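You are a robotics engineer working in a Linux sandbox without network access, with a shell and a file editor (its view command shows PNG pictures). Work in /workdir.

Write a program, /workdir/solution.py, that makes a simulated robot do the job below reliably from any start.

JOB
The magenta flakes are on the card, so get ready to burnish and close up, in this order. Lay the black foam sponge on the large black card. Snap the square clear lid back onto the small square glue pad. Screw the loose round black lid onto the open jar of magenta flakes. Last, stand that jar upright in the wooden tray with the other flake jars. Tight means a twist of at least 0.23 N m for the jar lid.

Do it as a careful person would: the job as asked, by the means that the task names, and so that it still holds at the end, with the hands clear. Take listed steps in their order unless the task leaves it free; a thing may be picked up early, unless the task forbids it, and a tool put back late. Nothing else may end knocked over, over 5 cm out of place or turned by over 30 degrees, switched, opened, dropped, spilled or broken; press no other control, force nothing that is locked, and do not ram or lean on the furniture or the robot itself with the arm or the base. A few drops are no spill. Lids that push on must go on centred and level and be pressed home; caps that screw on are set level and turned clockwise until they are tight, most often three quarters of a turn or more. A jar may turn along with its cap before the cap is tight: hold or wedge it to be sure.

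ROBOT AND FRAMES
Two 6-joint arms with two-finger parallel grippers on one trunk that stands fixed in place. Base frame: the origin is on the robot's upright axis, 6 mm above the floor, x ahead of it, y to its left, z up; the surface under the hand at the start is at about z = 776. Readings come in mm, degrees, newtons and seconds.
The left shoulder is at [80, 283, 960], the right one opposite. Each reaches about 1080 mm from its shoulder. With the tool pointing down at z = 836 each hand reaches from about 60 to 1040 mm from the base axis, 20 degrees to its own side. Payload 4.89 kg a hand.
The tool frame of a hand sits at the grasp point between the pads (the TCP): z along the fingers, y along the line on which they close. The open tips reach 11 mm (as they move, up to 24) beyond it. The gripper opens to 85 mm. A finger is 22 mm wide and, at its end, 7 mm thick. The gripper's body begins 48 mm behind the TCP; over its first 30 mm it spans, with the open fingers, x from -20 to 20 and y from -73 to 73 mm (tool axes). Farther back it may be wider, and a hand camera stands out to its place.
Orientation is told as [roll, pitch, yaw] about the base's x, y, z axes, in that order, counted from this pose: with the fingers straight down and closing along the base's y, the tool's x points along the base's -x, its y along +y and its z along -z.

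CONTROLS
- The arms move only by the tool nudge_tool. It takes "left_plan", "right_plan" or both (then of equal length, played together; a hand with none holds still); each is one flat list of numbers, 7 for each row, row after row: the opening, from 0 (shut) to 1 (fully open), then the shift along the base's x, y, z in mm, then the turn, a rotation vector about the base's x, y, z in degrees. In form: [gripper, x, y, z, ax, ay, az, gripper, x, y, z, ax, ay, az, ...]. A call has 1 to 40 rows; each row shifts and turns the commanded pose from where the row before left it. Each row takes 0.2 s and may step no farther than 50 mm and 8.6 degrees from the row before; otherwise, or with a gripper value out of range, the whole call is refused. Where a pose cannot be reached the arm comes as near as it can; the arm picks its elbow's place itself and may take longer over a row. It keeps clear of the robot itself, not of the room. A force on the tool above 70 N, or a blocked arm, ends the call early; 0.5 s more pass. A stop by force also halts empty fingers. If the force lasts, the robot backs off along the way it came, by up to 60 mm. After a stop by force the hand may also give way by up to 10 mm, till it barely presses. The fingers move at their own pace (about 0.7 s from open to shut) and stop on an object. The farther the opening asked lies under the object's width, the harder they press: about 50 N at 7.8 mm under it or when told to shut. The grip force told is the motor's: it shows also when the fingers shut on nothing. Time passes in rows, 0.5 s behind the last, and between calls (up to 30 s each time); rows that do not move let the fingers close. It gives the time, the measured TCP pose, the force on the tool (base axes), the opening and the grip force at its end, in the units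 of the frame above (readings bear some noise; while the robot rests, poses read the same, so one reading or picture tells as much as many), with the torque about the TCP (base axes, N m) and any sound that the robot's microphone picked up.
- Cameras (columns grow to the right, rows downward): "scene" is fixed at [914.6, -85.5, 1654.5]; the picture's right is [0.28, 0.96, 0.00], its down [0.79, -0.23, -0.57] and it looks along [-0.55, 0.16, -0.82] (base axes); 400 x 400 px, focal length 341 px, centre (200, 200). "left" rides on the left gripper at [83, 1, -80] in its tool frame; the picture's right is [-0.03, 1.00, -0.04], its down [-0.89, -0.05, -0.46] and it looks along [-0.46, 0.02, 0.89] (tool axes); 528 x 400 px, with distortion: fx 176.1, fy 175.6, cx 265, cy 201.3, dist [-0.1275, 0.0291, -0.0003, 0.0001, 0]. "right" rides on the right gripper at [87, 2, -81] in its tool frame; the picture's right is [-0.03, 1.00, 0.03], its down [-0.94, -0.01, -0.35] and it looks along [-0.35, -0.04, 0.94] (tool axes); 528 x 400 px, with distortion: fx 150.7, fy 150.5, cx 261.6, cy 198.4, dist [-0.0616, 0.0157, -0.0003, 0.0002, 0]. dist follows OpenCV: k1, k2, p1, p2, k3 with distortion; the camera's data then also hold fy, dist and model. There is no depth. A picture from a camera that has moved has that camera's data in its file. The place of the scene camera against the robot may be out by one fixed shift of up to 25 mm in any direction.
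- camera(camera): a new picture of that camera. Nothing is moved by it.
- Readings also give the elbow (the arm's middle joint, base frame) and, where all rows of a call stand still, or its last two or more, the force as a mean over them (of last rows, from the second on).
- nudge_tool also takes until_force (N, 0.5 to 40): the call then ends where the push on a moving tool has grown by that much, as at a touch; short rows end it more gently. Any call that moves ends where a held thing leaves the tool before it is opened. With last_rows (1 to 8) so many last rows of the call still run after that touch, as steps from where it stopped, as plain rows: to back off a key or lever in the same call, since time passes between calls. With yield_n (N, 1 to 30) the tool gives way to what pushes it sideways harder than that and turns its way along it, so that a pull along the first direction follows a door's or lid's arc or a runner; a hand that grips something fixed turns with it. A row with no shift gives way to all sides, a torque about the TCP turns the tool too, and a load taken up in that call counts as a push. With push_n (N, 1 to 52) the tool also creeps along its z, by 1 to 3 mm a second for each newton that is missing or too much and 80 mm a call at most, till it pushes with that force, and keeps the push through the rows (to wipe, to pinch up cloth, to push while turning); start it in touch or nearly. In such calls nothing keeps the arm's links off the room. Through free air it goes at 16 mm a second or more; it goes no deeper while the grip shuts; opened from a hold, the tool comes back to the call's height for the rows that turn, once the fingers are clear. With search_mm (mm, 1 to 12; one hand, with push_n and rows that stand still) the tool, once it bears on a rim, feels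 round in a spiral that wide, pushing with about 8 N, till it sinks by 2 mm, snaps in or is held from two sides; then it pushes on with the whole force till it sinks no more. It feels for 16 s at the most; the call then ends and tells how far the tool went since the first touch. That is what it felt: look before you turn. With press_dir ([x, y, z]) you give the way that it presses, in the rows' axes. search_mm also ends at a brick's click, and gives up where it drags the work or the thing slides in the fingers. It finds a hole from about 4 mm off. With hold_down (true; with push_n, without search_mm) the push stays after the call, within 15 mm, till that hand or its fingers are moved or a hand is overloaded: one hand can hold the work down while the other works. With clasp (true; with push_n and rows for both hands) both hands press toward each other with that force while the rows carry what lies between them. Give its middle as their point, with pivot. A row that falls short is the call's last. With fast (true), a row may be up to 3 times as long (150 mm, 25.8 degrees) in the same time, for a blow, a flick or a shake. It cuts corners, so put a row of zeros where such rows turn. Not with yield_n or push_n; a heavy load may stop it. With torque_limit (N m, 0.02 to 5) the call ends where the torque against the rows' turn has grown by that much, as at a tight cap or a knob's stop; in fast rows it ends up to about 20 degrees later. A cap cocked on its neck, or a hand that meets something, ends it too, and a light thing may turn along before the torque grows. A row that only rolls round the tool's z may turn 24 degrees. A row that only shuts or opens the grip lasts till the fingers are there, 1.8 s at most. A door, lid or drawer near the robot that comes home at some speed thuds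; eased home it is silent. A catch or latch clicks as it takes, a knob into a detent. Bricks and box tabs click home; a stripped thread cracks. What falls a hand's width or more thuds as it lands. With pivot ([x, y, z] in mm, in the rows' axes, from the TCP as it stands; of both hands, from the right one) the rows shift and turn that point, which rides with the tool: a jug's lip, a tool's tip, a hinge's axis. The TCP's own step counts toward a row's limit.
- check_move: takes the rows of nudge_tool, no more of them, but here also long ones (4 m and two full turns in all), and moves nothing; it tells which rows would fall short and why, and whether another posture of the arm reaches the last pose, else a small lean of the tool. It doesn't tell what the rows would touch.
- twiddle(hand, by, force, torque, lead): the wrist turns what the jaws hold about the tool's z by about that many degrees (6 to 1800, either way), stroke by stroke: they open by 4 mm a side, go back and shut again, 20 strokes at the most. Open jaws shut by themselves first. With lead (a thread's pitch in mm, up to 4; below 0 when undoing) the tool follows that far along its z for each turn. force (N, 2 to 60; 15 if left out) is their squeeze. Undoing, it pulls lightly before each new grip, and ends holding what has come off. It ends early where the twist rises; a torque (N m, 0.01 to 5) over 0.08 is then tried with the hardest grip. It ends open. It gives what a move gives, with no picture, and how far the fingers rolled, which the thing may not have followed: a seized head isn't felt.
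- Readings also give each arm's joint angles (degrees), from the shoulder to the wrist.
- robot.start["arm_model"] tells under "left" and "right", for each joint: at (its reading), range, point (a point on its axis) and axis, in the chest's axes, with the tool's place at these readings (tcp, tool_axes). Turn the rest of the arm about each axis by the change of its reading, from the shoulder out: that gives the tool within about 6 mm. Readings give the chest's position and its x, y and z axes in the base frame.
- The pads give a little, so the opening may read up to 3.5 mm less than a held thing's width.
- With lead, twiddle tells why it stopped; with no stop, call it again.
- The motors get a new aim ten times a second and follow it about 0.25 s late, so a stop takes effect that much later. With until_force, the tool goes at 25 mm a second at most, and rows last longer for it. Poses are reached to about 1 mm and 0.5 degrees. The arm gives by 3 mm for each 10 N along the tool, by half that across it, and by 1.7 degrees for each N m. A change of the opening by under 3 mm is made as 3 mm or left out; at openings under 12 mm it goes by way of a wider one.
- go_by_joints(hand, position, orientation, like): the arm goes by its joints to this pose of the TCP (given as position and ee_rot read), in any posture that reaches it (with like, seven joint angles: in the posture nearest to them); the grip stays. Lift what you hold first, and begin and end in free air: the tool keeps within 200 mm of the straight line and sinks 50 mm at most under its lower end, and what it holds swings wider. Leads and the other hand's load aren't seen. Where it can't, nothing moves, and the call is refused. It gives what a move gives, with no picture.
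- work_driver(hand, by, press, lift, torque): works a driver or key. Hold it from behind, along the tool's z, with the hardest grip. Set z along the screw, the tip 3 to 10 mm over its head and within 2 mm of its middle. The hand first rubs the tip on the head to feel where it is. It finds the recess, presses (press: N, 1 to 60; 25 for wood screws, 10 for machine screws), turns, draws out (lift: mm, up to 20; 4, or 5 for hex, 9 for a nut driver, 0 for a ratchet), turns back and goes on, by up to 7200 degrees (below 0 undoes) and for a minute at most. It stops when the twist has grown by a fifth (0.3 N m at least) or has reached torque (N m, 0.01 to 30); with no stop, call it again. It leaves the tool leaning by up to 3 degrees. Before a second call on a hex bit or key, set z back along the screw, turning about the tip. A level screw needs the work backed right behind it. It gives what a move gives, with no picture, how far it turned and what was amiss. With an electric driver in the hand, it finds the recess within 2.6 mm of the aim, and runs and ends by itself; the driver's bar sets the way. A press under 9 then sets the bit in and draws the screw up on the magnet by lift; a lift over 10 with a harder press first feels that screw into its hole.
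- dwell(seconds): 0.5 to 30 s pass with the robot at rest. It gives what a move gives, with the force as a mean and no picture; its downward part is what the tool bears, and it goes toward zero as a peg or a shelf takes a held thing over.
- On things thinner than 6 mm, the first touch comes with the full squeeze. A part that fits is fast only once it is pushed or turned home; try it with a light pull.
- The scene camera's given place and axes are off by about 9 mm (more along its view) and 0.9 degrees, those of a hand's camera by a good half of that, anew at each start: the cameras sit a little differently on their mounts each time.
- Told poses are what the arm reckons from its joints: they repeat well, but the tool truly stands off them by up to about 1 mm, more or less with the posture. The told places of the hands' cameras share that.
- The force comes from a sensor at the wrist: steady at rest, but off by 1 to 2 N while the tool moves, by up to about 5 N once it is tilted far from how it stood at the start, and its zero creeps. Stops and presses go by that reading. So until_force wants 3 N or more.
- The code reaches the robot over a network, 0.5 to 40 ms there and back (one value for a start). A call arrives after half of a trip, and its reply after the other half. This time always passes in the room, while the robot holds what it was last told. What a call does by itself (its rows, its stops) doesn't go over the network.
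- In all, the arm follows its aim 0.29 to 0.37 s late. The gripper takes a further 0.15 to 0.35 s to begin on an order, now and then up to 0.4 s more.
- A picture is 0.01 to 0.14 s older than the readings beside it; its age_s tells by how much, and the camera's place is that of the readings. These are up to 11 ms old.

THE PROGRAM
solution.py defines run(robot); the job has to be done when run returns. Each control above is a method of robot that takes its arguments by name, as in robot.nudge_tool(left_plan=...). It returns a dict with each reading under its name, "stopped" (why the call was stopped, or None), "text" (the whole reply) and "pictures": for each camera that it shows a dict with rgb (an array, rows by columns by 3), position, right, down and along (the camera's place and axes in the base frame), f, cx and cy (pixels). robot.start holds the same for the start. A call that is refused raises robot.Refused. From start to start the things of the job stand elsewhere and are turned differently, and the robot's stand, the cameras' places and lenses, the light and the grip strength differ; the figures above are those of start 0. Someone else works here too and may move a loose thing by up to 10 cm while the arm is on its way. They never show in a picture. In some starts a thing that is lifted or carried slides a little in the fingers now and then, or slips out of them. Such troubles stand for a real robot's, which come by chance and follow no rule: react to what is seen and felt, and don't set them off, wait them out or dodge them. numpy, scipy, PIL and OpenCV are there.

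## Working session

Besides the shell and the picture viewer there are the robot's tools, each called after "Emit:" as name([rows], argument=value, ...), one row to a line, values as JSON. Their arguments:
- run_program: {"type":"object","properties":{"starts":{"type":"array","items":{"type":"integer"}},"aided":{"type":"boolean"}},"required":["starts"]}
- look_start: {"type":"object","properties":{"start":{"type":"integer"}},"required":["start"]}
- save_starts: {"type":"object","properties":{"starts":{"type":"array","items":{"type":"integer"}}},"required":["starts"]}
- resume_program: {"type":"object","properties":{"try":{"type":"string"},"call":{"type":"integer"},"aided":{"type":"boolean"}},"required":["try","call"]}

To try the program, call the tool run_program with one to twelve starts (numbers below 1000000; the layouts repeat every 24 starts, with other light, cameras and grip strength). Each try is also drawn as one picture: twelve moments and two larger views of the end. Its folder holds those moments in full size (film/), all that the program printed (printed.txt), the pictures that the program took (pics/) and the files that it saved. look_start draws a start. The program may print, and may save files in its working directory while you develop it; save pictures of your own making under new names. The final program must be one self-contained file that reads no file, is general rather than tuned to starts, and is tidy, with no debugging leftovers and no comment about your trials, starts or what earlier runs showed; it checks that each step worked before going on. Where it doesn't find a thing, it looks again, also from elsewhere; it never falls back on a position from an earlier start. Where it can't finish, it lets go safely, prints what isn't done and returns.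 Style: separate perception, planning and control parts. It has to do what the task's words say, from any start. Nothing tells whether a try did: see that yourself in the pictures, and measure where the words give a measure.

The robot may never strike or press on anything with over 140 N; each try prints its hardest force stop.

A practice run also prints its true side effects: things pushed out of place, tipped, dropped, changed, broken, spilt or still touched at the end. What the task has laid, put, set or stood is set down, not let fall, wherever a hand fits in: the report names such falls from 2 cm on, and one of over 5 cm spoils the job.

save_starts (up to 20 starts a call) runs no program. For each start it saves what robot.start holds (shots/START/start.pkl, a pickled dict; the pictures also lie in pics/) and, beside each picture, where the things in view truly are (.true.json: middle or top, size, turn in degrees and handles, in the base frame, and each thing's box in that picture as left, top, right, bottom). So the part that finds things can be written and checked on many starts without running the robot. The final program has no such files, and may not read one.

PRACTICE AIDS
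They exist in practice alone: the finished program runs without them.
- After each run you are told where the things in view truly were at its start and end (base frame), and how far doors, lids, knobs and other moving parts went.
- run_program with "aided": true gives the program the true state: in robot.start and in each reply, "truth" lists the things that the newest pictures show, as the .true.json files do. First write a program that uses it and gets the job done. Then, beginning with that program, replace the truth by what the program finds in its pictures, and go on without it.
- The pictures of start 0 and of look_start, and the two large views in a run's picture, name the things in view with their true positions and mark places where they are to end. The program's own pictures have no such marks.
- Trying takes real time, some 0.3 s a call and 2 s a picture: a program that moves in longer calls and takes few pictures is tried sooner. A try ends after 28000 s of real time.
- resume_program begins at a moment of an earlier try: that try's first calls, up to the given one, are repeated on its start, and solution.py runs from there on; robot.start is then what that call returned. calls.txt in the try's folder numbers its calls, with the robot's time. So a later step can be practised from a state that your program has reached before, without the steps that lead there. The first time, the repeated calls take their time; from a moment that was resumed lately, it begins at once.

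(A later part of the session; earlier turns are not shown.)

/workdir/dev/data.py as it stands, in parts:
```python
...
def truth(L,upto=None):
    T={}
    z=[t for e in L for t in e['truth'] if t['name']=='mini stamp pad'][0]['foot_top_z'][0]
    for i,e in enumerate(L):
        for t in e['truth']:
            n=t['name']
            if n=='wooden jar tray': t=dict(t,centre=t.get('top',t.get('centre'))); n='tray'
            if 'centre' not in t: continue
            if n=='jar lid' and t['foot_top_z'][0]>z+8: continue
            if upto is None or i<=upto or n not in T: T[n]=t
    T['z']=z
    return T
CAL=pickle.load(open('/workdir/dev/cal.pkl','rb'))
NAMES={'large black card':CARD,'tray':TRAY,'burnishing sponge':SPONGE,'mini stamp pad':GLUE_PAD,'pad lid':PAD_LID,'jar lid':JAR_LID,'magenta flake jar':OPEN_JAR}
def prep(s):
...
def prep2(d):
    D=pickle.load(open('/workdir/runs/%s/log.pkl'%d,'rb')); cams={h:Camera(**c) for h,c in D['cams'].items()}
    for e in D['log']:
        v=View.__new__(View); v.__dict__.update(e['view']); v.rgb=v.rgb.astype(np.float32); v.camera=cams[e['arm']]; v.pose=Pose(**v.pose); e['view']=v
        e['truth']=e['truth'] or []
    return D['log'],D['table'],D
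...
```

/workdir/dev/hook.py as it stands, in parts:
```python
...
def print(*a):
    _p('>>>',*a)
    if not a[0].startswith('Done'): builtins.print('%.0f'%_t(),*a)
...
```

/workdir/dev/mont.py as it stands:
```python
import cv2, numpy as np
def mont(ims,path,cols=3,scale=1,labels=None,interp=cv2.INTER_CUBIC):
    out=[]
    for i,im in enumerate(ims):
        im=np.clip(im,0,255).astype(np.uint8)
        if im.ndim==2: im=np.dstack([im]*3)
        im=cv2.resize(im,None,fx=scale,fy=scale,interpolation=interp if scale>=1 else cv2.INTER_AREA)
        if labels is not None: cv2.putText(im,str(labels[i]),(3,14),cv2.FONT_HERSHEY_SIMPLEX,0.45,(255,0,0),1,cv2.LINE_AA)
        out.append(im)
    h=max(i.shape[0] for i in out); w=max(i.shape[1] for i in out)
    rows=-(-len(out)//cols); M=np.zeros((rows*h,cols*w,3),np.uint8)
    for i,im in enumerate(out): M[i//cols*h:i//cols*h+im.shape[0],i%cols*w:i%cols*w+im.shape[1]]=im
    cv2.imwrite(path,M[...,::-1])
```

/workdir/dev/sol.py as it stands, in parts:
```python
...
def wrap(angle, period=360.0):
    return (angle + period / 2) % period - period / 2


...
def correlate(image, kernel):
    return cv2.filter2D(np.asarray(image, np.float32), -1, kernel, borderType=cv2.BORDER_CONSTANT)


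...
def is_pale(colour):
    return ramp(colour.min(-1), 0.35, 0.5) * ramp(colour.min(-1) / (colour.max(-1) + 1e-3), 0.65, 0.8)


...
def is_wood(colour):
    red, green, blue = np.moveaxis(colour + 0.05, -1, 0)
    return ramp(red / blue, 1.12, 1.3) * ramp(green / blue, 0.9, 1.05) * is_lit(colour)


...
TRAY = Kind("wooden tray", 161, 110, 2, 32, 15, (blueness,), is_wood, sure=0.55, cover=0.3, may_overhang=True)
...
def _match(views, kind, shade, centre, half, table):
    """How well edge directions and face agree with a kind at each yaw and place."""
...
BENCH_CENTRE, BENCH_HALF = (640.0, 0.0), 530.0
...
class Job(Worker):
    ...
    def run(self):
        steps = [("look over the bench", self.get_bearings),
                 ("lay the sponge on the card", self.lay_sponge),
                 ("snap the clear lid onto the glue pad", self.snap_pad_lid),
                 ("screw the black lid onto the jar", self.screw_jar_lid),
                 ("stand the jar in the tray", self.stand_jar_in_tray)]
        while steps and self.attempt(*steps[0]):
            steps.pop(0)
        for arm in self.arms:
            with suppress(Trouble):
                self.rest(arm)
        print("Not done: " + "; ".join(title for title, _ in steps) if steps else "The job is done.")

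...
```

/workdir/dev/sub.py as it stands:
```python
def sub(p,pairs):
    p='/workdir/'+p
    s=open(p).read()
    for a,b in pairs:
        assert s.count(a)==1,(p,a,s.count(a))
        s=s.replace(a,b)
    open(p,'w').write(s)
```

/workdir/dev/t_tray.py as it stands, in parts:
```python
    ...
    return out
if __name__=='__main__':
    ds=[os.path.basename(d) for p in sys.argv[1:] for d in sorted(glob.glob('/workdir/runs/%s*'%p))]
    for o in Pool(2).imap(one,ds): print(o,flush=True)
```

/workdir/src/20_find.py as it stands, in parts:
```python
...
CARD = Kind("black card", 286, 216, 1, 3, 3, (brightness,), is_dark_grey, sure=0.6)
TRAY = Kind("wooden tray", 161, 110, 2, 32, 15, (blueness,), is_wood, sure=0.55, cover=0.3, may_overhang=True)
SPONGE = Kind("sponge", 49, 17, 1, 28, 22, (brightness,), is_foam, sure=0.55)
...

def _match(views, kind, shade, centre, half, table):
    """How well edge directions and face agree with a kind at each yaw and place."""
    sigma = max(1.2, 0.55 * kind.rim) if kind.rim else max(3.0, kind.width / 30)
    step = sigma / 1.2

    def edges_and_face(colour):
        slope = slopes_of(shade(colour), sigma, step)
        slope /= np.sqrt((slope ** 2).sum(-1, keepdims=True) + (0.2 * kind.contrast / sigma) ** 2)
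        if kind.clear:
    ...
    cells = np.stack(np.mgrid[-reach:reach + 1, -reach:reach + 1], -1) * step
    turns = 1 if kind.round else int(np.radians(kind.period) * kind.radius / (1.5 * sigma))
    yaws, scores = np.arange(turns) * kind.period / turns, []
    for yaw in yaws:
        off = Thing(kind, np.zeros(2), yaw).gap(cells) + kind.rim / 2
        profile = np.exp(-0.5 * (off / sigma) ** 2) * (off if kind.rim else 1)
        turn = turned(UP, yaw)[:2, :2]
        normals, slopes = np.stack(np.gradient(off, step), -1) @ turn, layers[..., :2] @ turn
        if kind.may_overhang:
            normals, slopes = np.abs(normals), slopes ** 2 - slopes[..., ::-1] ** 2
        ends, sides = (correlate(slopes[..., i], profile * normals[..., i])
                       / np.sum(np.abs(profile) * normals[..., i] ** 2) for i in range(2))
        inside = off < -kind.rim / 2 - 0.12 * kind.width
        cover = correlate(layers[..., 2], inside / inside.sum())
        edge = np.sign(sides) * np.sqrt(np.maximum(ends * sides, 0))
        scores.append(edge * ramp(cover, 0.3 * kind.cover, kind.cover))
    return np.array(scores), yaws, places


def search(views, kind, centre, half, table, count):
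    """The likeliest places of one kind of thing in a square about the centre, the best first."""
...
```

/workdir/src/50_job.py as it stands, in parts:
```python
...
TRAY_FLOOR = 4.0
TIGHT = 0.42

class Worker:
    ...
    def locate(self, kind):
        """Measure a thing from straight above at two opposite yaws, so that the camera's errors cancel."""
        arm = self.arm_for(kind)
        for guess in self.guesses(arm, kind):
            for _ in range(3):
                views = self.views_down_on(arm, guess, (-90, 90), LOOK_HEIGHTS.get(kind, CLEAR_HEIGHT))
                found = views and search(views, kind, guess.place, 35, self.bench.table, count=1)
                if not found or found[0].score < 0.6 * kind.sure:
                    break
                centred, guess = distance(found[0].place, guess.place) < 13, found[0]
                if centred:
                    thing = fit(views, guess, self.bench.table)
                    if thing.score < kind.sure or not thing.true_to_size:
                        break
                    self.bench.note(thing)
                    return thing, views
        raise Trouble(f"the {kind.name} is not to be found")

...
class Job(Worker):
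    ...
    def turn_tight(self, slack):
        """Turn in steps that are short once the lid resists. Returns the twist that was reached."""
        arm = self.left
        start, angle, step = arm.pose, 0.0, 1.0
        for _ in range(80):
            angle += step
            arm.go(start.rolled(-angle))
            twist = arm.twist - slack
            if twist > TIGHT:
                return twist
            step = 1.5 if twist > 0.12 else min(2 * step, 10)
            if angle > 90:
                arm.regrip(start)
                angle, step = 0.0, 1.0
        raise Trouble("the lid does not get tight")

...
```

```bash
cd /workdir/dev; cat > t_tray2.py <<'E'
from data import *
from multiprocessing import Pool
def one(d):
    L,z,D=prep2(d); T=[t for e in L for t in e['truth'] if t['name']=='wooden jar tray'][0]
    C=[t for e in L for t in e['truth'] if t['name']=='large black card'][0]; cx=C.get('centre',C.get('top'))[0]
    c=np.array(T.get('centre',T.get('top'))[:2]); out=[]
    near=[e['view'] for e in L if 'stand_jar_in_tray' in e['by']][:2]
    if not near: return None
    for V,half in(([e['view'] for e in L[:16]],0),(near,77)):
        M=[sol._match(V,k,k.shades[0],c if half else BENCH_CENTRE,half or BENCH_HALF,z) for k in (replace(TRAY,may_overhang=False),TRAY,replace(TRAY,face=lambda c:np.maximum(is_wood(c),1-is_pale(c)),cover=0.85))]
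        _,Y,P=M[0]
        ok=(np.linalg.norm(P-c,axis=-1)<13)[None]&(np.abs(wrap(Y-T['yaw'],180))<12)[:,None,None]
        zone=((P[...,0]>215)&(P[...,0]<cx))[None]
        for S in (M[1][0],(M[0][0]+M[1][0])/2,M[2][0]): out.append([S[ok].max(),S[~ok&zone].max()])
    return out
if __name__=='__main__':
    ds=[os.path.basename(d) for p in sys.argv[1:] for d in sorted(glob.glob('/workdir/runs/%s*'%p))]
    R=np.array([o for o in Pool(2).imap(one,ds) if o])
    for i,n in enumerate(['survey free','survey mean','survey face','near free','near mean','near face']): print(n,'true',np.sort(R[:,i,0])[:4],'false',np.sort(R[:,i,1])[-3:],'margin',np.sort(R[:,i,0]-R[:,i,1])[:5])
E
python t_tray2.py 026 021 018 023 2>&1 | tail
```

```text
survey free true [0.57 0.57 0.58 0.58] false [0.57 0.59 0.59] margin [0.05 0.07 0.09 0.09 0.09]
survey mean true [0.5  0.57 0.57 0.58] false [0.51 0.52 0.52] margin [0.09 0.1  0.12 0.12 0.12]
survey face true [0.55 0.56 0.56 0.56] false [0.6  0.6  0.62] margin [-0.01  0.    0.02  0.05  0.07]
near free true [0.58 0.62 0.68 0.68] false [0.62 0.62 0.64] margin [0.08 0.1  0.11 0.17 0.18]
near mean true [0.52 0.58 0.67 0.68] false [0.49 0.51 0.51] margin [0.1  0.12 0.25 0.27 0.28]
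near face true [0.54 0.61 0.64 0.64] false [0.59 0.59 0.61] margin [0.08 0.1  0.11 0.16 0.17]
```

```bash
cd /workdir/dev; python - <<'E'
from sub import sub
sub('src/20_find.py',[
('sure=0.55, cover=0.3, may_overhang=True)','sure=0.47, cover=0.3, may_overhang=True)'),
('''        if kind.may_overhang:
            normals, slopes = np.abs(normals), slopes ** 2 - slopes[..., ::-1] ** 2
        ends, sides = (correlate(slopes[..., i], profile * normals[..., i])
                       / np.sum(np.abs(profile) * normals[..., i] ** 2) for i in range(2))
''','''        ends, sides = (_edge_match(kind, slopes[..., i], slopes[..., 1 - i], profile * normals[..., i])
                       / np.sum(np.abs(profile) * normals[..., i] ** 2) for i in range(2))
'''),
('''def _match(views,''','''def _edge_match(kind, across, along, kernel):
    dark_inside = correlate(across, kernel)
    if kind.may_overhang:
        return 0.4 * dark_inside + 0.6 * correlate(across ** 2 - along ** 2, np.abs(kernel))
    return dark_inside


def _match(views,'''),
])
sub('src/50_job.py',[
('search(views, kind, guess.place, 35, self.bench.table, count=1)','search(views, kind, guess.place, max(35, kind.radius), self.bench.table, count=1)'),
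('TIGHT = 0.42','TIGHT = 0.38'),
('step = 1.5 if twist > 0.12 else min(2 * step, 10)','step = 1.2 if twist > 0.09 else min(2 * step, 10)'),
])
E
python t_tray.py 026_start51 021_start3 026_start57 023_start39 023_start25 026_start48; grep -A16 "take right clear" ../runs/026_start55/debug.txt | cut -c1-200;  grep -E "locate  glue|LOST|spot_near V2 <clear" ../runs/026_start5[158]/debug.txt | cut -c1-330
```

```text
026_start51  0.39/0.49 0.54/0.40 | 0.48/0.48 0.54/0.42 | [-2.09 -1.88] 0.4 1.023
021_start3  0.58/0.50 0.57/0.42 | 0.58/0.54 0.59/0.45 | [ 1.06 -0.3 ] -0.7 0.994
026_start57  0.76/0.48 0.68/0.36 | 0.79/0.55 0.74/0.38 | [0.22 0.04] -0.1 1.000
023_start39  0.53/0.53 0.61/0.51 | 0.82/0.48 0.79/0.43 | [-0.17 -0.36] 0.3 1.001
023_start25  0.61/0.61 0.65/0.50 | 0.86/0.64 0.81/0.49 | [ 0.4  -0.98] 0.1 0.999
026_start48  0.75/0.49 0.69/0.42 | 0.84/0.52 0.79/0.46 | [-1.6  -0.53] -0.4 1.030
 223.6 take right clear lid 783.28 -> None | P([ 395.5 -294.6  810.1] 27.0 [-0.2 -0.1]) F[ 0.   0.4 -0.3] tw-0.01 w34.9 sq42.3  TRUE [396.0, -294.0, 790.0] y-63.0 t0 [784.0, 796.0]
 223.6 way   [ 395.5 -294.6  810.1] [ 461.1 -353.7  827.1] clear lid -> [[ 428.3 -324.1],805.45] 
 225.1   play right 2 {}  | P([ 395.4 -294.3  833.1] 27.0 [-0.2 -0.1]) F[-0.2  0.8 -0.8] tw0.00 w34.9 sq42.0  TRUE [396.0, -294.0, 813.0] y-63.0 t0 [807.0, 819.0]
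 227.1   play right 5 {}  | P([ 428.6 -324.8  831.9] -7.3 [-0.2 -0.2]) F[-0.5  1.  -0.3] tw0.00 w34.9 sq42.4  TRUE [429.0, -325.0, 812.0] y-97.0 t0 [806.0, 818.0]
 229.1   play right 5 {}  | P([ 461.2 -353.8  832. ] -42.6 [ 0.1 -0.2]) F[-0.5  0.8 -0.1] tw0.01 w34.9 sq42.7  TRUE [462.0, -354.0, 812.0] y-133.0 t0 [805.0, 818.0]
 231.4   play right 15 {'until_force': 4.0} stopped in row 9 ( | P([ 461.9 -353.8  819.1] -42.6 [ 0.1 -0.2]) F[0.1 0.2 0.1] tw0.01 w34.9 sq42.6  TRUE [462.0, -354.0, 799.0] y-133.0 t0 [792.0, 805.0]
 231.4 lower_load  right -> 8.83 
 243.5 search V2 [ 461.1 -353.7] -> [<covered glue pad [ 463.4 -356.9] y51.4 s1.000 q0.86>]
 243.5 locate  covered glue pad -> [<covered glue pad [ 463.8 -356.4] y-38.8 s0.982 q0.86>,V2] TRUE [463.0, -356.0, 791.0] y-129.0 t0 [784.0, 799.0]
 256.8   play right 32 {'until_force': 4.0} stopped in row 13  | P([ 464.  -356.2  826.3] -38.7 [ 0.1 -0.1]) F[-0.6  0.3  0. ] tw-0.02 w0.0 sq54.0 snap 
 256.8 touch  right P([ 463.8 -356.4  803.4] -38.8 [0. 0.]) 38.70 -> 18.02 
 258.0   play right 1 {'push_n': 38}  | P([ 465.2 -356.3  824.9] -38.7 [ 0.1 -0.5]) F[-0.2  1.1 25.1] tw-0.02 w0.0 sq63.6  
 262.9 >>> Done: snap the clear lid onto the glue pad.
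 277.9 search V2 [260.5 113. ] -> [<open jar [261.  113.5] y0.0 s1.000 q0.97>]
 277.9 locate  open jar -> [<open jar [262.6 112.3] y3.6 s0.994 q0.97>,V2] TRUE [262.0, 113.0, 797.0] y67.0 t0 [784.0, 811.0]
 286.6 search V2 [390.  -42.5] -> [<black lid [390.  -42.5] y0.0 s1.000 q0.97>]
 286.6 locate  black lid -> [<black lid [389.4 -42.2] y4.1 s1.006 q0.97>,V2] TRUE [389.0, -42.0, 789.0] y-87.0 t0 [784.0, 795.0]
../runs/026_start51/debug.txt: 200.6 locate  glue pad -> [<glue pad [ 356.9 -140.4] y30.4 s0.994 q0.90>,V2] TRUE [357.0, -140.0, 790.0] y-60.0 t0 [783.0, 798.0]
../runs/026_start51/debug.txt: 227.0 LOST stopped in row 4 (right hand): the held thing left the tool; the commanded pose is now the measured one | P([ 376.5 -311.   830.5] -46.6 [-0.1  0.2]) F[ 0.3  0.  -1.5] tw-0.03 w28.3 sq0.0  TRUE [378.0, -313.0, 789.0] y-48.0 t0 [783.0, 795.0]
../runs/026_start51/debug.txt: 240.7 spot_near V2 <clear lid [ 376.4 -311. ] y-46.6 s1.000 q0.00> 781.96 -> <clear lid [ 377.1 -313.4] y42.6 s1.000 q0.62> 
../runs/026_start51/debug.txt: 249.9 locate  glue pad -> [<glue pad [ 357.  -140.5] y30.5 s0.993 q0.90>,V2] TRUE [357.0, -140.0, 790.0] y-60.0 t0 [783.0, 798.0]
../runs/026_start55/debug.txt: 195.3 locate  glue pad -> [<glue pad [ 461.1 -353.7] y-42.4 s0.990 q0.88>,V2] TRUE [461.0, -354.0, 791.0] y-133.0 t0 [784.0, 799.0]
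../runs/026_start58/debug.txt: 219.6 locate  glue pad -> [<glue pad [ 413.1 -429.6] y-37.4 s0.990 q0.94>,V2] TRUE [413.0, -430.0, 783.0] y52.0 t0 [776.0, 791.0]
```

```bash
cd /workdir && dev/build.sh hook && wc -l solution.py src/*.py && cat src/00_head.py src/10_view.py src/20_find.py
```

```text
1554 solution.py
  1554 solution.py
    94 src/00_head.py
   150 src/10_view.py
   322 src/20_find.py
   212 src/30_plan.py
   195 src/40_control.py
   505 src/50_job.py
  3032 total
"""Close up a gilding job: sponge on the card, lid on the glue pad, lid on the jar, jar in the tray.

Lengths are in mm, angles in degrees, forces in N and twists in N m, all in the base frame.
The parts, in order: geometry, perception, planning, control and the job itself.
"""
from contextlib import suppress
from copy import copy
from dataclasses import dataclass, field, replace
from itertools import combinations

import cv2
import numpy as np
from scipy import ndimage, optimize
from scipy.spatial import KDTree
from scipy.spatial.transform import Rotation

# ======================================================================================
# Geometry
# ======================================================================================

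AHEAD = np.array([1.0, 0.0, 0.0])
UP = np.array([0.0, 0.0, 1.0])
FINGERS_DOWN = np.diag([-1.0, 1.0, -1.0])
FULL_OPENING = 85.0
FINGER_WIDTH = 22.0


def turned(axis, angle):
    return Rotation.from_rotvec(np.asarray(axis, float) * angle, degrees=True).as_matrix()


def direction(angle):
    return np.array([np.cos(np.radians(angle)), np.sin(np.radians(angle))])


def bearing(vector):
    return float(np.degrees(np.arctan2(vector[1], vector[0])))


def wrap(angle, period=360.0):
    return (angle + period / 2) % period - period / 2


def distance(a, b):
    return float(np.linalg.norm(np.asarray(a)[:2] - np.asarray(b)[:2]))


def at_height(place, z):
    return np.array([place[0], place[1], z], float)


def box_corners(xs, ys, zs):
    return np.array([[x, y, z] for x in xs for y in ys for z in zs], float)


def tip_reach(opening):
    """How far the fingertips stand out beyond the TCP: they swing on a parallel linkage."""
    return float(np.sqrt(57.15 ** 2 - (opening / 2 - 4.9) ** 2) - 32.1)


@dataclass(frozen=True)
class Pose:
    """A tool pose: fingers down, turned by the yaw, then tipped by the lean (a rotation vector).

    The camera rides behind the yaw's direction, and the fingers close across it.
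    """
    position: np.ndarray
    yaw: float
    lean: np.ndarray = field(default_factory=lambda: np.zeros(3))

    @property
    def axes(self):
        return turned(self.lean, 1) @ turned(UP, self.yaw) @ FINGERS_DOWN

    @property
    def z(self):
        return float(self.position[2])

    def at(self, z):
        return replace(self, position=at_height(self.position, z))

    def shifted(self, shift):
        return replace(self, position=self.position + shift)

    def rolled(self, angle):
        return replace(self, yaw=self.yaw + angle)

    def by_tips(self, opening):
        """The pose that has the fingertips where this one has the TCP."""
        return self.shifted(-tip_reach(opening) * self.axes[:, 2])

    def toward(self, other, share):
        return Pose(self.position + share * (other.position - self.position),
                    self.yaw + share * (other.yaw - self.yaw), self.lean + share * (other.lean - self.lean))


# ======================================================================================
# Perception: pictures and their cameras
# ======================================================================================

def blur(image, sigma):
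    return cv2.GaussianBlur(np.asarray(image, np.float32), (0, 0), sigma)


def masked_blur(image, mask, sigma):
    return blur(image * mask, sigma) / np.maximum(blur(mask, sigma), 1e-3)


def slopes_of(image, sigma, step):
    return np.stack(np.gradient(blur(image, sigma / step), step), -1)


def correlate(image, kernel):
    return cv2.filter2D(np.asarray(image, np.float32), -1, kernel, borderType=cv2.BORDER_CONSTANT)


def morph(mask, operation, radius):
    disc = cv2.getStructuringElement(cv2.MORPH_ELLIPSE, (2 * radius + 1, 2 * radius + 1))
    return cv2.morphologyEx(mask.astype(np.uint8), operation, disc) > 0


def sample(image, cells):
    return ndimage.map_coordinates(image, cells.T, order=1, mode="nearest")


@dataclass
class Camera:
    """What is learnt of a hand's camera: its mount error (shift and turn in its own axes) and its white."""
    mount: np.ndarray = field(default_factory=lambda: np.zeros(6))
    white: np.ndarray = field(default_factory=lambda: np.full(3, 200, np.float32))


class View:
    """One picture from a hand's camera, with the pixels that the gripper leaves free."""

    def __init__(self, picture, camera, pose, opening):
        self.camera, self.pose = camera, pose
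        self.rgb = np.asarray(picture["rgb"], np.float32)
        self.told_position = np.asarray(picture["position"], float)
        self.told_axes = np.array([picture[name] for name in ("right", "down", "along")], float).T
        self.focal = np.array([picture["f"], picture.get("fy", picture["f"])], float)
        self.centre = np.array([picture["cx"], picture["cy"]], float) - 0.5
        self.dist = np.asarray(picture.get("dist", np.zeros(5)), float)
        self.free = np.zeros(self.rgb.shape[:2], np.uint8)
        self.free[2:-2, 2:-2] = 1
        self._hide_gripper(opening, margin=1.5 if camera.mount.any() else 7.0)

    @property
    def position(self):
        return self.told_position + self.told_axes @ self.camera.mount[:3]

    @property
    def axes(self):
        return self.told_axes @ turned(self.camera.mount[3:], 1)

    def _hide_gripper(self, opening, margin):
        tip, inner = tip_reach(opening) + margin, opening / 2 - margin
        half = FINGER_WIDTH / 2 + margin
        finger = np.vstack([box_corners((-half, half), (inner, inner + 8 + 2 * margin), (tip,)),
                            box_corners((-half, half), (inner, inner + 17 + 2 * margin), (tip - 40,))])
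        links = np.vstack([box_corners((-half - 9, half + 9), (inner, inner + 30 + 2 * margin), (tip - 36,)),
                           box_corners((-half - 9, half + 9), (4 - margin, 74 + margin), (-62, -110))])
        body = box_corners((-half - 27, half + 27), (0, 45), (-60, -110))
        for part in (finger, links, body):
            for side in (-1, 1):
                pixels = self.project(self.pose.position + (part * [1, side, 1]) @ self.pose.axes.T)
                cv2.fillConvexPoly(self.free, cv2.convexHull(np.round(pixels).astype(np.int32)), 0)

    def project(self, points):
        local = (np.asarray(points, float) - self.position) @ self.axes
        depth = np.maximum(local[..., 2], 0.3 * np.hypot(local[..., 0], local[..., 1]) + 1e-6)
        x, y = local[..., 0] / depth, local[..., 1] / depth
        k1, k2, p1, p2, k3 = self.dist
        r2 = np.minimum(x * x + y * y, 1.5 * np.sum((self.centre / self.focal) ** 2))
        gain = 1 + r2 * (k1 + r2 * (k2 + r2 * k3))
        bent = np.stack([x * gain + 2 * p1 * x * y + p2 * (r2 + 2 * x * x),
                         y * gain + 2 * p2 * x * y + p1 * (r2 + 2 * y * y)], -1)
        return bent * self.focal + self.centre

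    def shows(self, pixels):
        height, width = self.free.shape
        columns = np.clip(np.round(pixels[..., 0]), 0, width - 1).astype(int)
        rows = np.clip(np.round(pixels[..., 1]), 0, height - 1).astype(int)
        return self.free[rows, columns] > 0


class TopView:
    """A view redrawn on a level plane; rows run along x and columns along y."""

    def __init__(self, view, centre, half, z, step, slant=62.0):
        offsets = np.arange(-half, half + step / 2, step)
        x, y = np.meshgrid(centre[0] + offsets, centre[1] + offsets, indexing="ij")
        self.points = np.stack([x, y, np.full_like(x, z)], -1)
        self.pixels = view.project(self.points).astype(np.float32)
        eye = view.position
        self.aside = np.hypot(x - eye[0], y - eye[1]) / (eye[2] - z)
        self.valid = view.shows(self.pixels) & (self.aside < np.tan(np.radians(slant)))
        self.colour = self.redraw(view.rgb) / view.camera.white

    def redraw(self, image):
        return cv2.remap(image, self.pixels[..., 0], self.pixels[..., 1], cv2.INTER_LINEAR,
                         borderMode=cv2.BORDER_REPLICATE)


def calibrate(camera, views, centre, z):
    """Set the camera's mount error so that its views of the mat agree. Returns how well: a correlation."""
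    spread = np.array([6, 6, 8, 0.8, 0.8, 0.8])
    agreement = 0.0
    for sigma, step in [(12, 4)] * 5 + [(6, 3)] * 5 + [(3, 2)] * 4 + [(1.5, 1)] * 3 + [(0.9, 1)] * 4:
        layers = [_pattern_and_slopes(view, centre, z, sigma, step) for view in views]
        rows, errors, likeness = [], [], []
        for (first, first_slopes, first_valid), (second, second_slopes, second_valid) in combinations(layers, 2):
            both = first_valid & second_valid
            if both.sum() > 100:
                errors.append(first[both] - second[both])
                rows.append(first_slopes[both] - second_slopes[both])
                likeness.append(np.corrcoef(first[both], second[both])[0, 1])
        if not rows:
            return 0.0
        rows, errors = np.concatenate(rows), np.concatenate(errors)
        noise = 1.5 * errors.std() + 1e-6
        weighted = rows / (noise ** 2 + errors ** 2)[:, None] * (step / sigma) ** 2 / 20
        camera.mount = camera.mount - np.linalg.solve(weighted.T @ rows + np.diag(spread ** -2.0),
                                                      weighted.T @ errors + camera.mount / spread ** 2)
        agreement = float(np.median(likeness))
    return agreement


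def _pattern_and_slopes(view, centre, z, sigma, step):
    """The band-passed pattern of the plane and how it changes with each number of the mount."""
    top = TopView(view, centre, 150, z, step, slant=56)
    grey = np.log(view.rgb @ np.array([0.45, 0.45, 0.1], np.float32) + 20)
    grey = top.redraw(blur(grey, 0.5 * step) if step > 1 else grey)
    pattern = masked_blur(grey, top.valid, sigma / step) - masked_blur(grey, top.valid, 2.5 * sigma / step)
    pattern /= np.sqrt(masked_blur(pattern ** 2, top.valid, 5 * sigma / step) + (0.012 * sigma) ** 2)
    along_x, along_y = np.gradient(pattern)
    (ux, uy), (vx, vy) = np.gradient(top.pixels[..., 0]), np.gradient(top.pixels[..., 1])
    area = ux * vy - uy * vx + 1e-9
    per_pixel = np.stack([along_x * vy - along_y * vx, along_y * ux - along_x * uy], -1) / area[..., None]
    trial, slopes = copy(view), []
    for change in 0.1 * np.eye(6):
        trial.camera = replace(view.camera, mount=view.camera.mount + change)
        slopes.append(((trial.project(top.points) - top.pixels) * per_pixel).sum(-1) / 0.1)
    return pattern, np.stack(slopes, -1), morph(top.valid, cv2.MORPH_ERODE, int(1.5 * sigma / step) + 1)


# ======================================================================================
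# Perception: colours, measured against the pale table
# ======================================================================================

def ramp(value, no, yes):
    return np.clip((value - no) / (yes - no), 0, 1)


def white_level(views, z):
    """The colour that the table has for one camera."""
    tops = [TopView(view, view.position, 250, z, step=5, slant=50) for view in views]
    colours = np.concatenate([top.redraw(view.rgb)[top.valid] for view, top in zip(views, tops)])
    level = colours.min(1)
    return np.median(colours[level > 0.8 * np.percentile(level, 93)], axis=0)


def brightness(colour):
    return np.log(colour.max(-1) + 0.06)


def greyness(colour):
    return np.log(colour.mean(-1) + 0.06)


def greenness(colour):
    return np.log(colour[..., 1] + 0.15)


def blueness(colour):
    return np.log(colour[..., 2] + 0.1)


def warmth(colour):
    return 2 * np.log((colour[..., 0] + 0.06) / (colour[..., 2] + 0.06))


def is_black(colour):
    return ramp(colour.max(-1), 0.3, 0.15)


def is_dark_grey(colour):
    return ramp(colour.max(-1), 0.62, 0.5) * ramp(np.ptp(colour, axis=-1), 0.2, 0.1)


def is_foam(colour):
    return ramp(colour.max(-1), 0.4, 0.28) * ramp(colour.min(-1) / (colour.max(-1) + 0.02), 0.45, 0.7)


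def is_pale(colour):
    return ramp(colour.min(-1), 0.35, 0.5) * ramp(colour.min(-1) / (colour.max(-1) + 1e-3), 0.65, 0.8)


def is_magenta(colour):
    return ramp((np.minimum(colour[..., 0], colour[..., 2]) + 0.05) / (colour[..., 1] + 0.05), 1.2, 1.8)


def is_wood(colour):
    red, green, blue = np.moveaxis(colour + 0.05, -1, 0)
    return ramp(red / blue, 1.12, 1.3) * ramp(green / blue, 0.9, 1.05) * is_lit(colour)


def is_lit(colour):
    return ramp(colour.max(-1), 0.1, 0.2)


# ======================================================================================
# Perception: finding things by their outlines
# ======================================================================================

@dataclass(frozen=True)
class Kind:
    """How a thing looks from above: a rounded rectangle, dark in its shades, with `face` true inside.

    With a rim only a band of that width is dark. The rim of a clear thing may be dark or bright,
    and a thing that overhangs the table is bright against the floor.
    """
    name: str
    length: float
    width: float
    corner: float
    height: float
    outline_height: float
    shades: tuple
    face: object
    sure: float
    cover: float = 0.7
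    rim: float = 0.0
    clear: bool = False
    may_overhang: bool = False

    @property
    def contrast(self):
        return 0.015 if self.clear else 0.25

    @property
    def period(self):
        return 180.0 if self.length > self.width else 90.0

    @property
    def round(self):
        return 2 * self.corner >= self.length

    @property
    def radius(self):
        return float(np.hypot(self.length / 2 - self.corner, self.width / 2 - self.corner) + self.corner)


CARD = Kind("black card", 286, 216, 1, 3, 3, (brightness,), is_dark_grey, sure=0.6)
TRAY = Kind("wooden tray", 161, 110, 2, 32, 15, (blueness,), is_wood, sure=0.47, cover=0.3, may_overhang=True)
SPONGE = Kind("sponge", 49, 17, 1, 28, 22, (brightness,), is_foam, sure=0.55)
GLUE_PAD = Kind("glue pad", 34, 34, 4, 15, 8, (brightness,), is_pale, sure=0.65, rim=3.0)
PAD_LID = Kind("clear lid", 34.5, 34.5, 4, 13, 10, (greyness, warmth), is_lit, sure=0.36, rim=1.0, clear=True)
JAR_LID = Kind("black lid", 42, 42, 21, 11, 6, (brightness,), is_black, sure=0.8)
OPEN_JAR = Kind("open jar", 36, 36, 18, 27, 22, (greenness,), is_magenta, sure=0.8)
SHUT_PAD = replace(GLUE_PAD, name="covered glue pad", height=19)
SHUT_JAR = replace(JAR_LID, name="shut jar", height=32, outline_height=25)


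@dataclass(frozen=True)
class Thing:
    kind: Kind
    place: np.ndarray
    yaw: float = 0.0
    scale: float = 1.0
    score: float = 0.0

    @property
    def size(self):
        return self.scale * np.array([self.kind.length, self.kind.width])

    @property
    def true_to_size(self):
        return abs(self.scale - 1) < 0.06 + 2.2 / self.kind.width

    def gap(self, places):
        """How far places lie outside the outline; below zero inside it."""
        corner = self.scale * self.kind.corner
        local = (np.asarray(places)[..., :2] - self.place) @ turned(UP, self.yaw)[:2, :2]
        over = np.abs(local) - (self.size / 2 - corner)
        return np.linalg.norm(np.maximum(over, 0), axis=-1) + np.minimum(over.max(-1), 0) - corner


def outline(kind):
    """Evenly spread points on a kind's outline about the origin, and their outward normals."""
    spacing = (kind.length + kind.width) / 60
    points, normals = [], []
    for side in range(4):
        out, forward = direction(90 * side), direction(90 * side + 90)
        across, along = np.roll([kind.length / 2 - kind.corner, kind.width / 2 - kind.corner], side)
        for shift in np.linspace(-along, along, int(2 * along / spacing), endpoint=False):
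            normals.append(out)
            points.append(out * across + forward * shift)
        for angle in np.linspace(0, 90, int(np.pi / 2 * kind.corner / spacing), endpoint=False):
            normals.append(direction(90 * side + angle))
            points.append(out * across + forward * along)
    return np.array(points) + kind.corner * np.array(normals), np.array(normals)


def blend(views, centre, half, z, step, feature, trim=0):
    """A feature of the colours on a level plane, each cell taken from the views most nearly above it."""
    total, weights = 0.0, 1e-12
    for view in views:
        top = TopView(view, centre, half, z, step, slant=55)
        aside = np.linalg.norm(top.points[..., :2] - view.position[:2], axis=-1) / (view.position[2] - z)
        weight = (morph(top.valid, cv2.MORPH_ERODE, trim) * np.exp(-6 * aside ** 2))[..., None]
        total = total + weight * np.atleast_3d(feature(top.colour))
        weights = weights + weight
    return np.asarray(total / weights, np.float32), top.points[..., :2]


def peaks(scores, places, apart, count):
    """The cells of the highest scores that lie so far apart."""
    scores = scores.copy()
    for _ in range(count):
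        cell = np.unravel_index(scores.argmax(), scores.shape)
        if scores[cell] <= 0:
            return
        yield cell
        scores[np.linalg.norm(places - places[cell], axis=-1) < apart] = 0


def _edge_match(kind, across, along, kernel):
    dark_inside = correlate(across, kernel)
    if kind.may_overhang:
        return 0.4 * dark_inside + 0.6 * correlate(across ** 2 - along ** 2, np.abs(kernel))
    return dark_inside


def _match(views, kind, shade, centre, half, table):
    """How well edge directions and face agree with a kind at each yaw and place."""
    sigma = max(1.2, 0.55 * kind.rim) if kind.rim else max(3.0, kind.width / 30)
    step = sigma / 1.2

    def edges_and_face(colour):
        slope = slopes_of(shade(colour), sigma, step)
        slope /= np.sqrt((slope ** 2).sum(-1, keepdims=True) + (0.2 * kind.contrast / sigma) ** 2)
        if kind.clear:
            too_stark = np.linalg.norm(slopes_of(greyness(colour), sigma, step), axis=-1) > 0.17
            slope[morph(too_stark, cv2.MORPH_DILATE, 3)] = 0
        return np.dstack([slope, kind.face(colour)])

    layers, places = blend(views, centre, half + kind.radius + 3 * sigma, table + kind.outline_height, step,
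                           edges_and_face, trim=2)
    reach = int((kind.radius + 3 * sigma) / step)
    cells = np.stack(np.mgrid[-reach:reach + 1, -reach:reach + 1], -1) * step
    turns = 1 if kind.round else int(np.radians(kind.period) * kind.radius / (1.5 * sigma))
    yaws, scores = np.arange(turns) * kind.period / turns, []
    for yaw in yaws:
        off = Thing(kind, np.zeros(2), yaw).gap(cells) + kind.rim / 2
        profile = np.exp(-0.5 * (off / sigma) ** 2) * (off if kind.rim else 1)
        turn = turned(UP, yaw)[:2, :2]
        normals, slopes = np.stack(np.gradient(off, step), -1) @ turn, layers[..., :2] @ turn
        ends, sides = (_edge_match(kind, slopes[..., i], slopes[..., 1 - i], profile * normals[..., i])
                       / np.sum(np.abs(profile) * normals[..., i] ** 2) for i in range(2))
        inside = off < -kind.rim / 2 - 0.12 * kind.width
        cover = correlate(layers[..., 2], inside / inside.sum())
        edge = np.sign(sides) * np.sqrt(np.maximum(ends * sides, 0))
        scores.append(edge * ramp(cover, 0.3 * kind.cover, kind.cover))
    return np.array(scores), yaws, places


def search(views, kind, centre, half, table, count):
    """The likeliest places of one kind of thing in a square about the centre, the best first."""
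    if kind.clear:
        matches = [_match([view], kind, shade, centre, half, table) for view in views for shade in kind.shades]
        scores = np.sqrt(np.mean([match[0] ** 2 for match in matches], axis=0))
        _, yaws, places = matches[0]
    else:
        scores, yaws, places = _match(views, kind, kind.shades[0], centre, half, table)
    best = scores.max(0) * (np.abs(places - np.asarray(centre)[:2]).max(-1) <= half)
    return [Thing(kind, places[cell], yaws[scores[:, cell[0], cell[1]].argmax()], score=float(best[cell]))
            for cell in peaks(best, places, 1.5 * kind.radius, count)]


def faint_spots(views, centre, half, table, count):
    """Places where the bare table shows faint fine detail, as a clear thing with print on it does."""
    step = 2.0

    def detail(colour):
        grey = greyness(colour)
        bare = morph((is_pale(blur(colour, 0.7)) > 0.7) & (grey - blur(grey, 4) > -0.2), cv2.MORPH_ERODE, 5)
        band = blur(grey, 0.8) - masked_blur(grey, bare, 2.5)
        band = np.clip(band - masked_blur(band, bare, 4), -0.025, 0.025)
        bare = morph(bare, cv2.MORPH_ERODE, 3)
        return np.dstack([band * bare, bare])

    layers, places = blend(views, centre, half, table + PAD_LID.height, step, detail, trim=6)
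    energy, bare = layers[..., 0] ** 2, layers[..., 1]
    around = masked_blur(energy, bare > 0.5, 70 / step) + 0.002 ** 2
    scores = np.sqrt(blur(energy, 11 / step) / around) * (blur(bare, 15 / step) > 0.6)
    return [Thing(PAD_LID, places[cell], score=float(scores[cell])) for cell in peaks(scores, places, 50, count)]


def fit(views, thing, table):
    """Lay a thing's outline exactly on its edges."""
    kind = thing.kind
    sigma = 0.9 if kind.width < 50 else 1.5
    step = sigma / 2
    tops = [TopView(view, thing.place, 1.1 * kind.radius + 15, table + kind.outline_height, step) for view in views]
    shades = [(shade(top.colour), top.valid) for top in tops for shade in kind.shades]
    points, normals = outline(kind)

    def edges(state, images, reach):
        turn = turned(UP, np.degrees(state[2] / kind.radius))[:2, :2]
        ring = state[:2] - tops[0].points[0, 0, :2] + state[3] / kind.radius * points @ turn.T
        taps = [(reach, 0.5), (-kind.rim / 2, -1), (-kind.rim - reach, 0.5)] if kind.rim else [(reach, 1), (-reach, -1)]
        return np.array([sum(gain * sample(image, (ring + offset * normals @ turn.T) / step)
                             for offset, gain in taps) for image in images]) / kind.contrast

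    def cost(state, images, reach):
        strengths = np.tanh(edges(state, images, reach) / 3)
        strengths = (np.abs(strengths) if kind.may_overhang else strengths).mean(1)
        return 2 * (state[3] / kind.radius - 1) ** 2 - np.sqrt(np.mean(strengths ** 2))

    state = np.array([*thing.place, np.radians(thing.yaw) * kind.radius, thing.scale * kind.radius])
    for reach in (2.2 * sigma, 1.3 * sigma):
        images = [masked_blur(shade, valid, 0.6 * reach / step) for shade, valid in shades]
        options = {"initial_simplex": state + 0.5 * reach * np.eye(5, 4), "xatol": 0.02, "fatol": 1e-4}
        state = optimize.minimize(cost, state, (images, reach), "Nelder-Mead", options=options).x
    return Thing(kind, state[:2], wrap(np.degrees(state[2] / kind.radius), kind.period),
                 state[3] / kind.radius, thing.score)


# ======================================================================================
# Perception: the state of the bench
# ======================================================================================

def map_surface(views, centre, half, table, things):
    """Places well inside the bare table, and places on the table or mat where some other thing stands."""
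    step = 3.0
    layers, places = blend(views, centre, half, table, step,
                           lambda colour: np.dstack([is_pale(colour), is_magenta(colour) > 0]))
    flat = layers.sum(-1) > 0.4
    for thing in things:
        flat |= thing.gap(places) < 10 + thing.kind.height
    clutter = morph(ndimage.binary_fill_holes(flat) & ~flat, cv2.MORPH_OPEN, 3)
    return places[ndimage.distance_transform_edt(layers[..., 0] > 0.6) * step > 45], places[clutter]


def spot_near(views, thing, table):
    """Roughly where a thing lies that has just left the fingers, even if it is tilted. None if it is not seen."""
    found = search(views, thing.kind, thing.place, 85, table, count=1) if views else []
    return found[0] if found and found[0].score > 0.65 * thing.kind.sure else None


def lies_on_card(views, thing, table):
    card, places = blend(views, thing.place, 70, table + CARD.height, 2.0, is_dark_grey)
    return card[np.abs(thing.gap(places) - 15) < 5].mean() > 0.7


def tray_contents(views, tray, table):
    """The places in the tray where something stands."""
    wood, places = blend(views, tray.place, TRAY.radius + 10, table + SHUT_JAR.height, 2.0, is_wood)
    return places[morph((blur(wood[..., 0], 1.5) < 0.5) & (tray.gap(places) < -3), cv2.MORPH_OPEN, 6)]


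def holds_shut_jar(views, tray, table):
    """Whether a plain black lid shows in the tray; the other jars' lids bear white labels."""
    found = search(views, SHUT_JAR, tray.place, TRAY.radius, table, count=1)
    return bool(found) and found[0].score > 0.7 and tray.gap(found[0].place) < 4 - SHUT_JAR.radius
```

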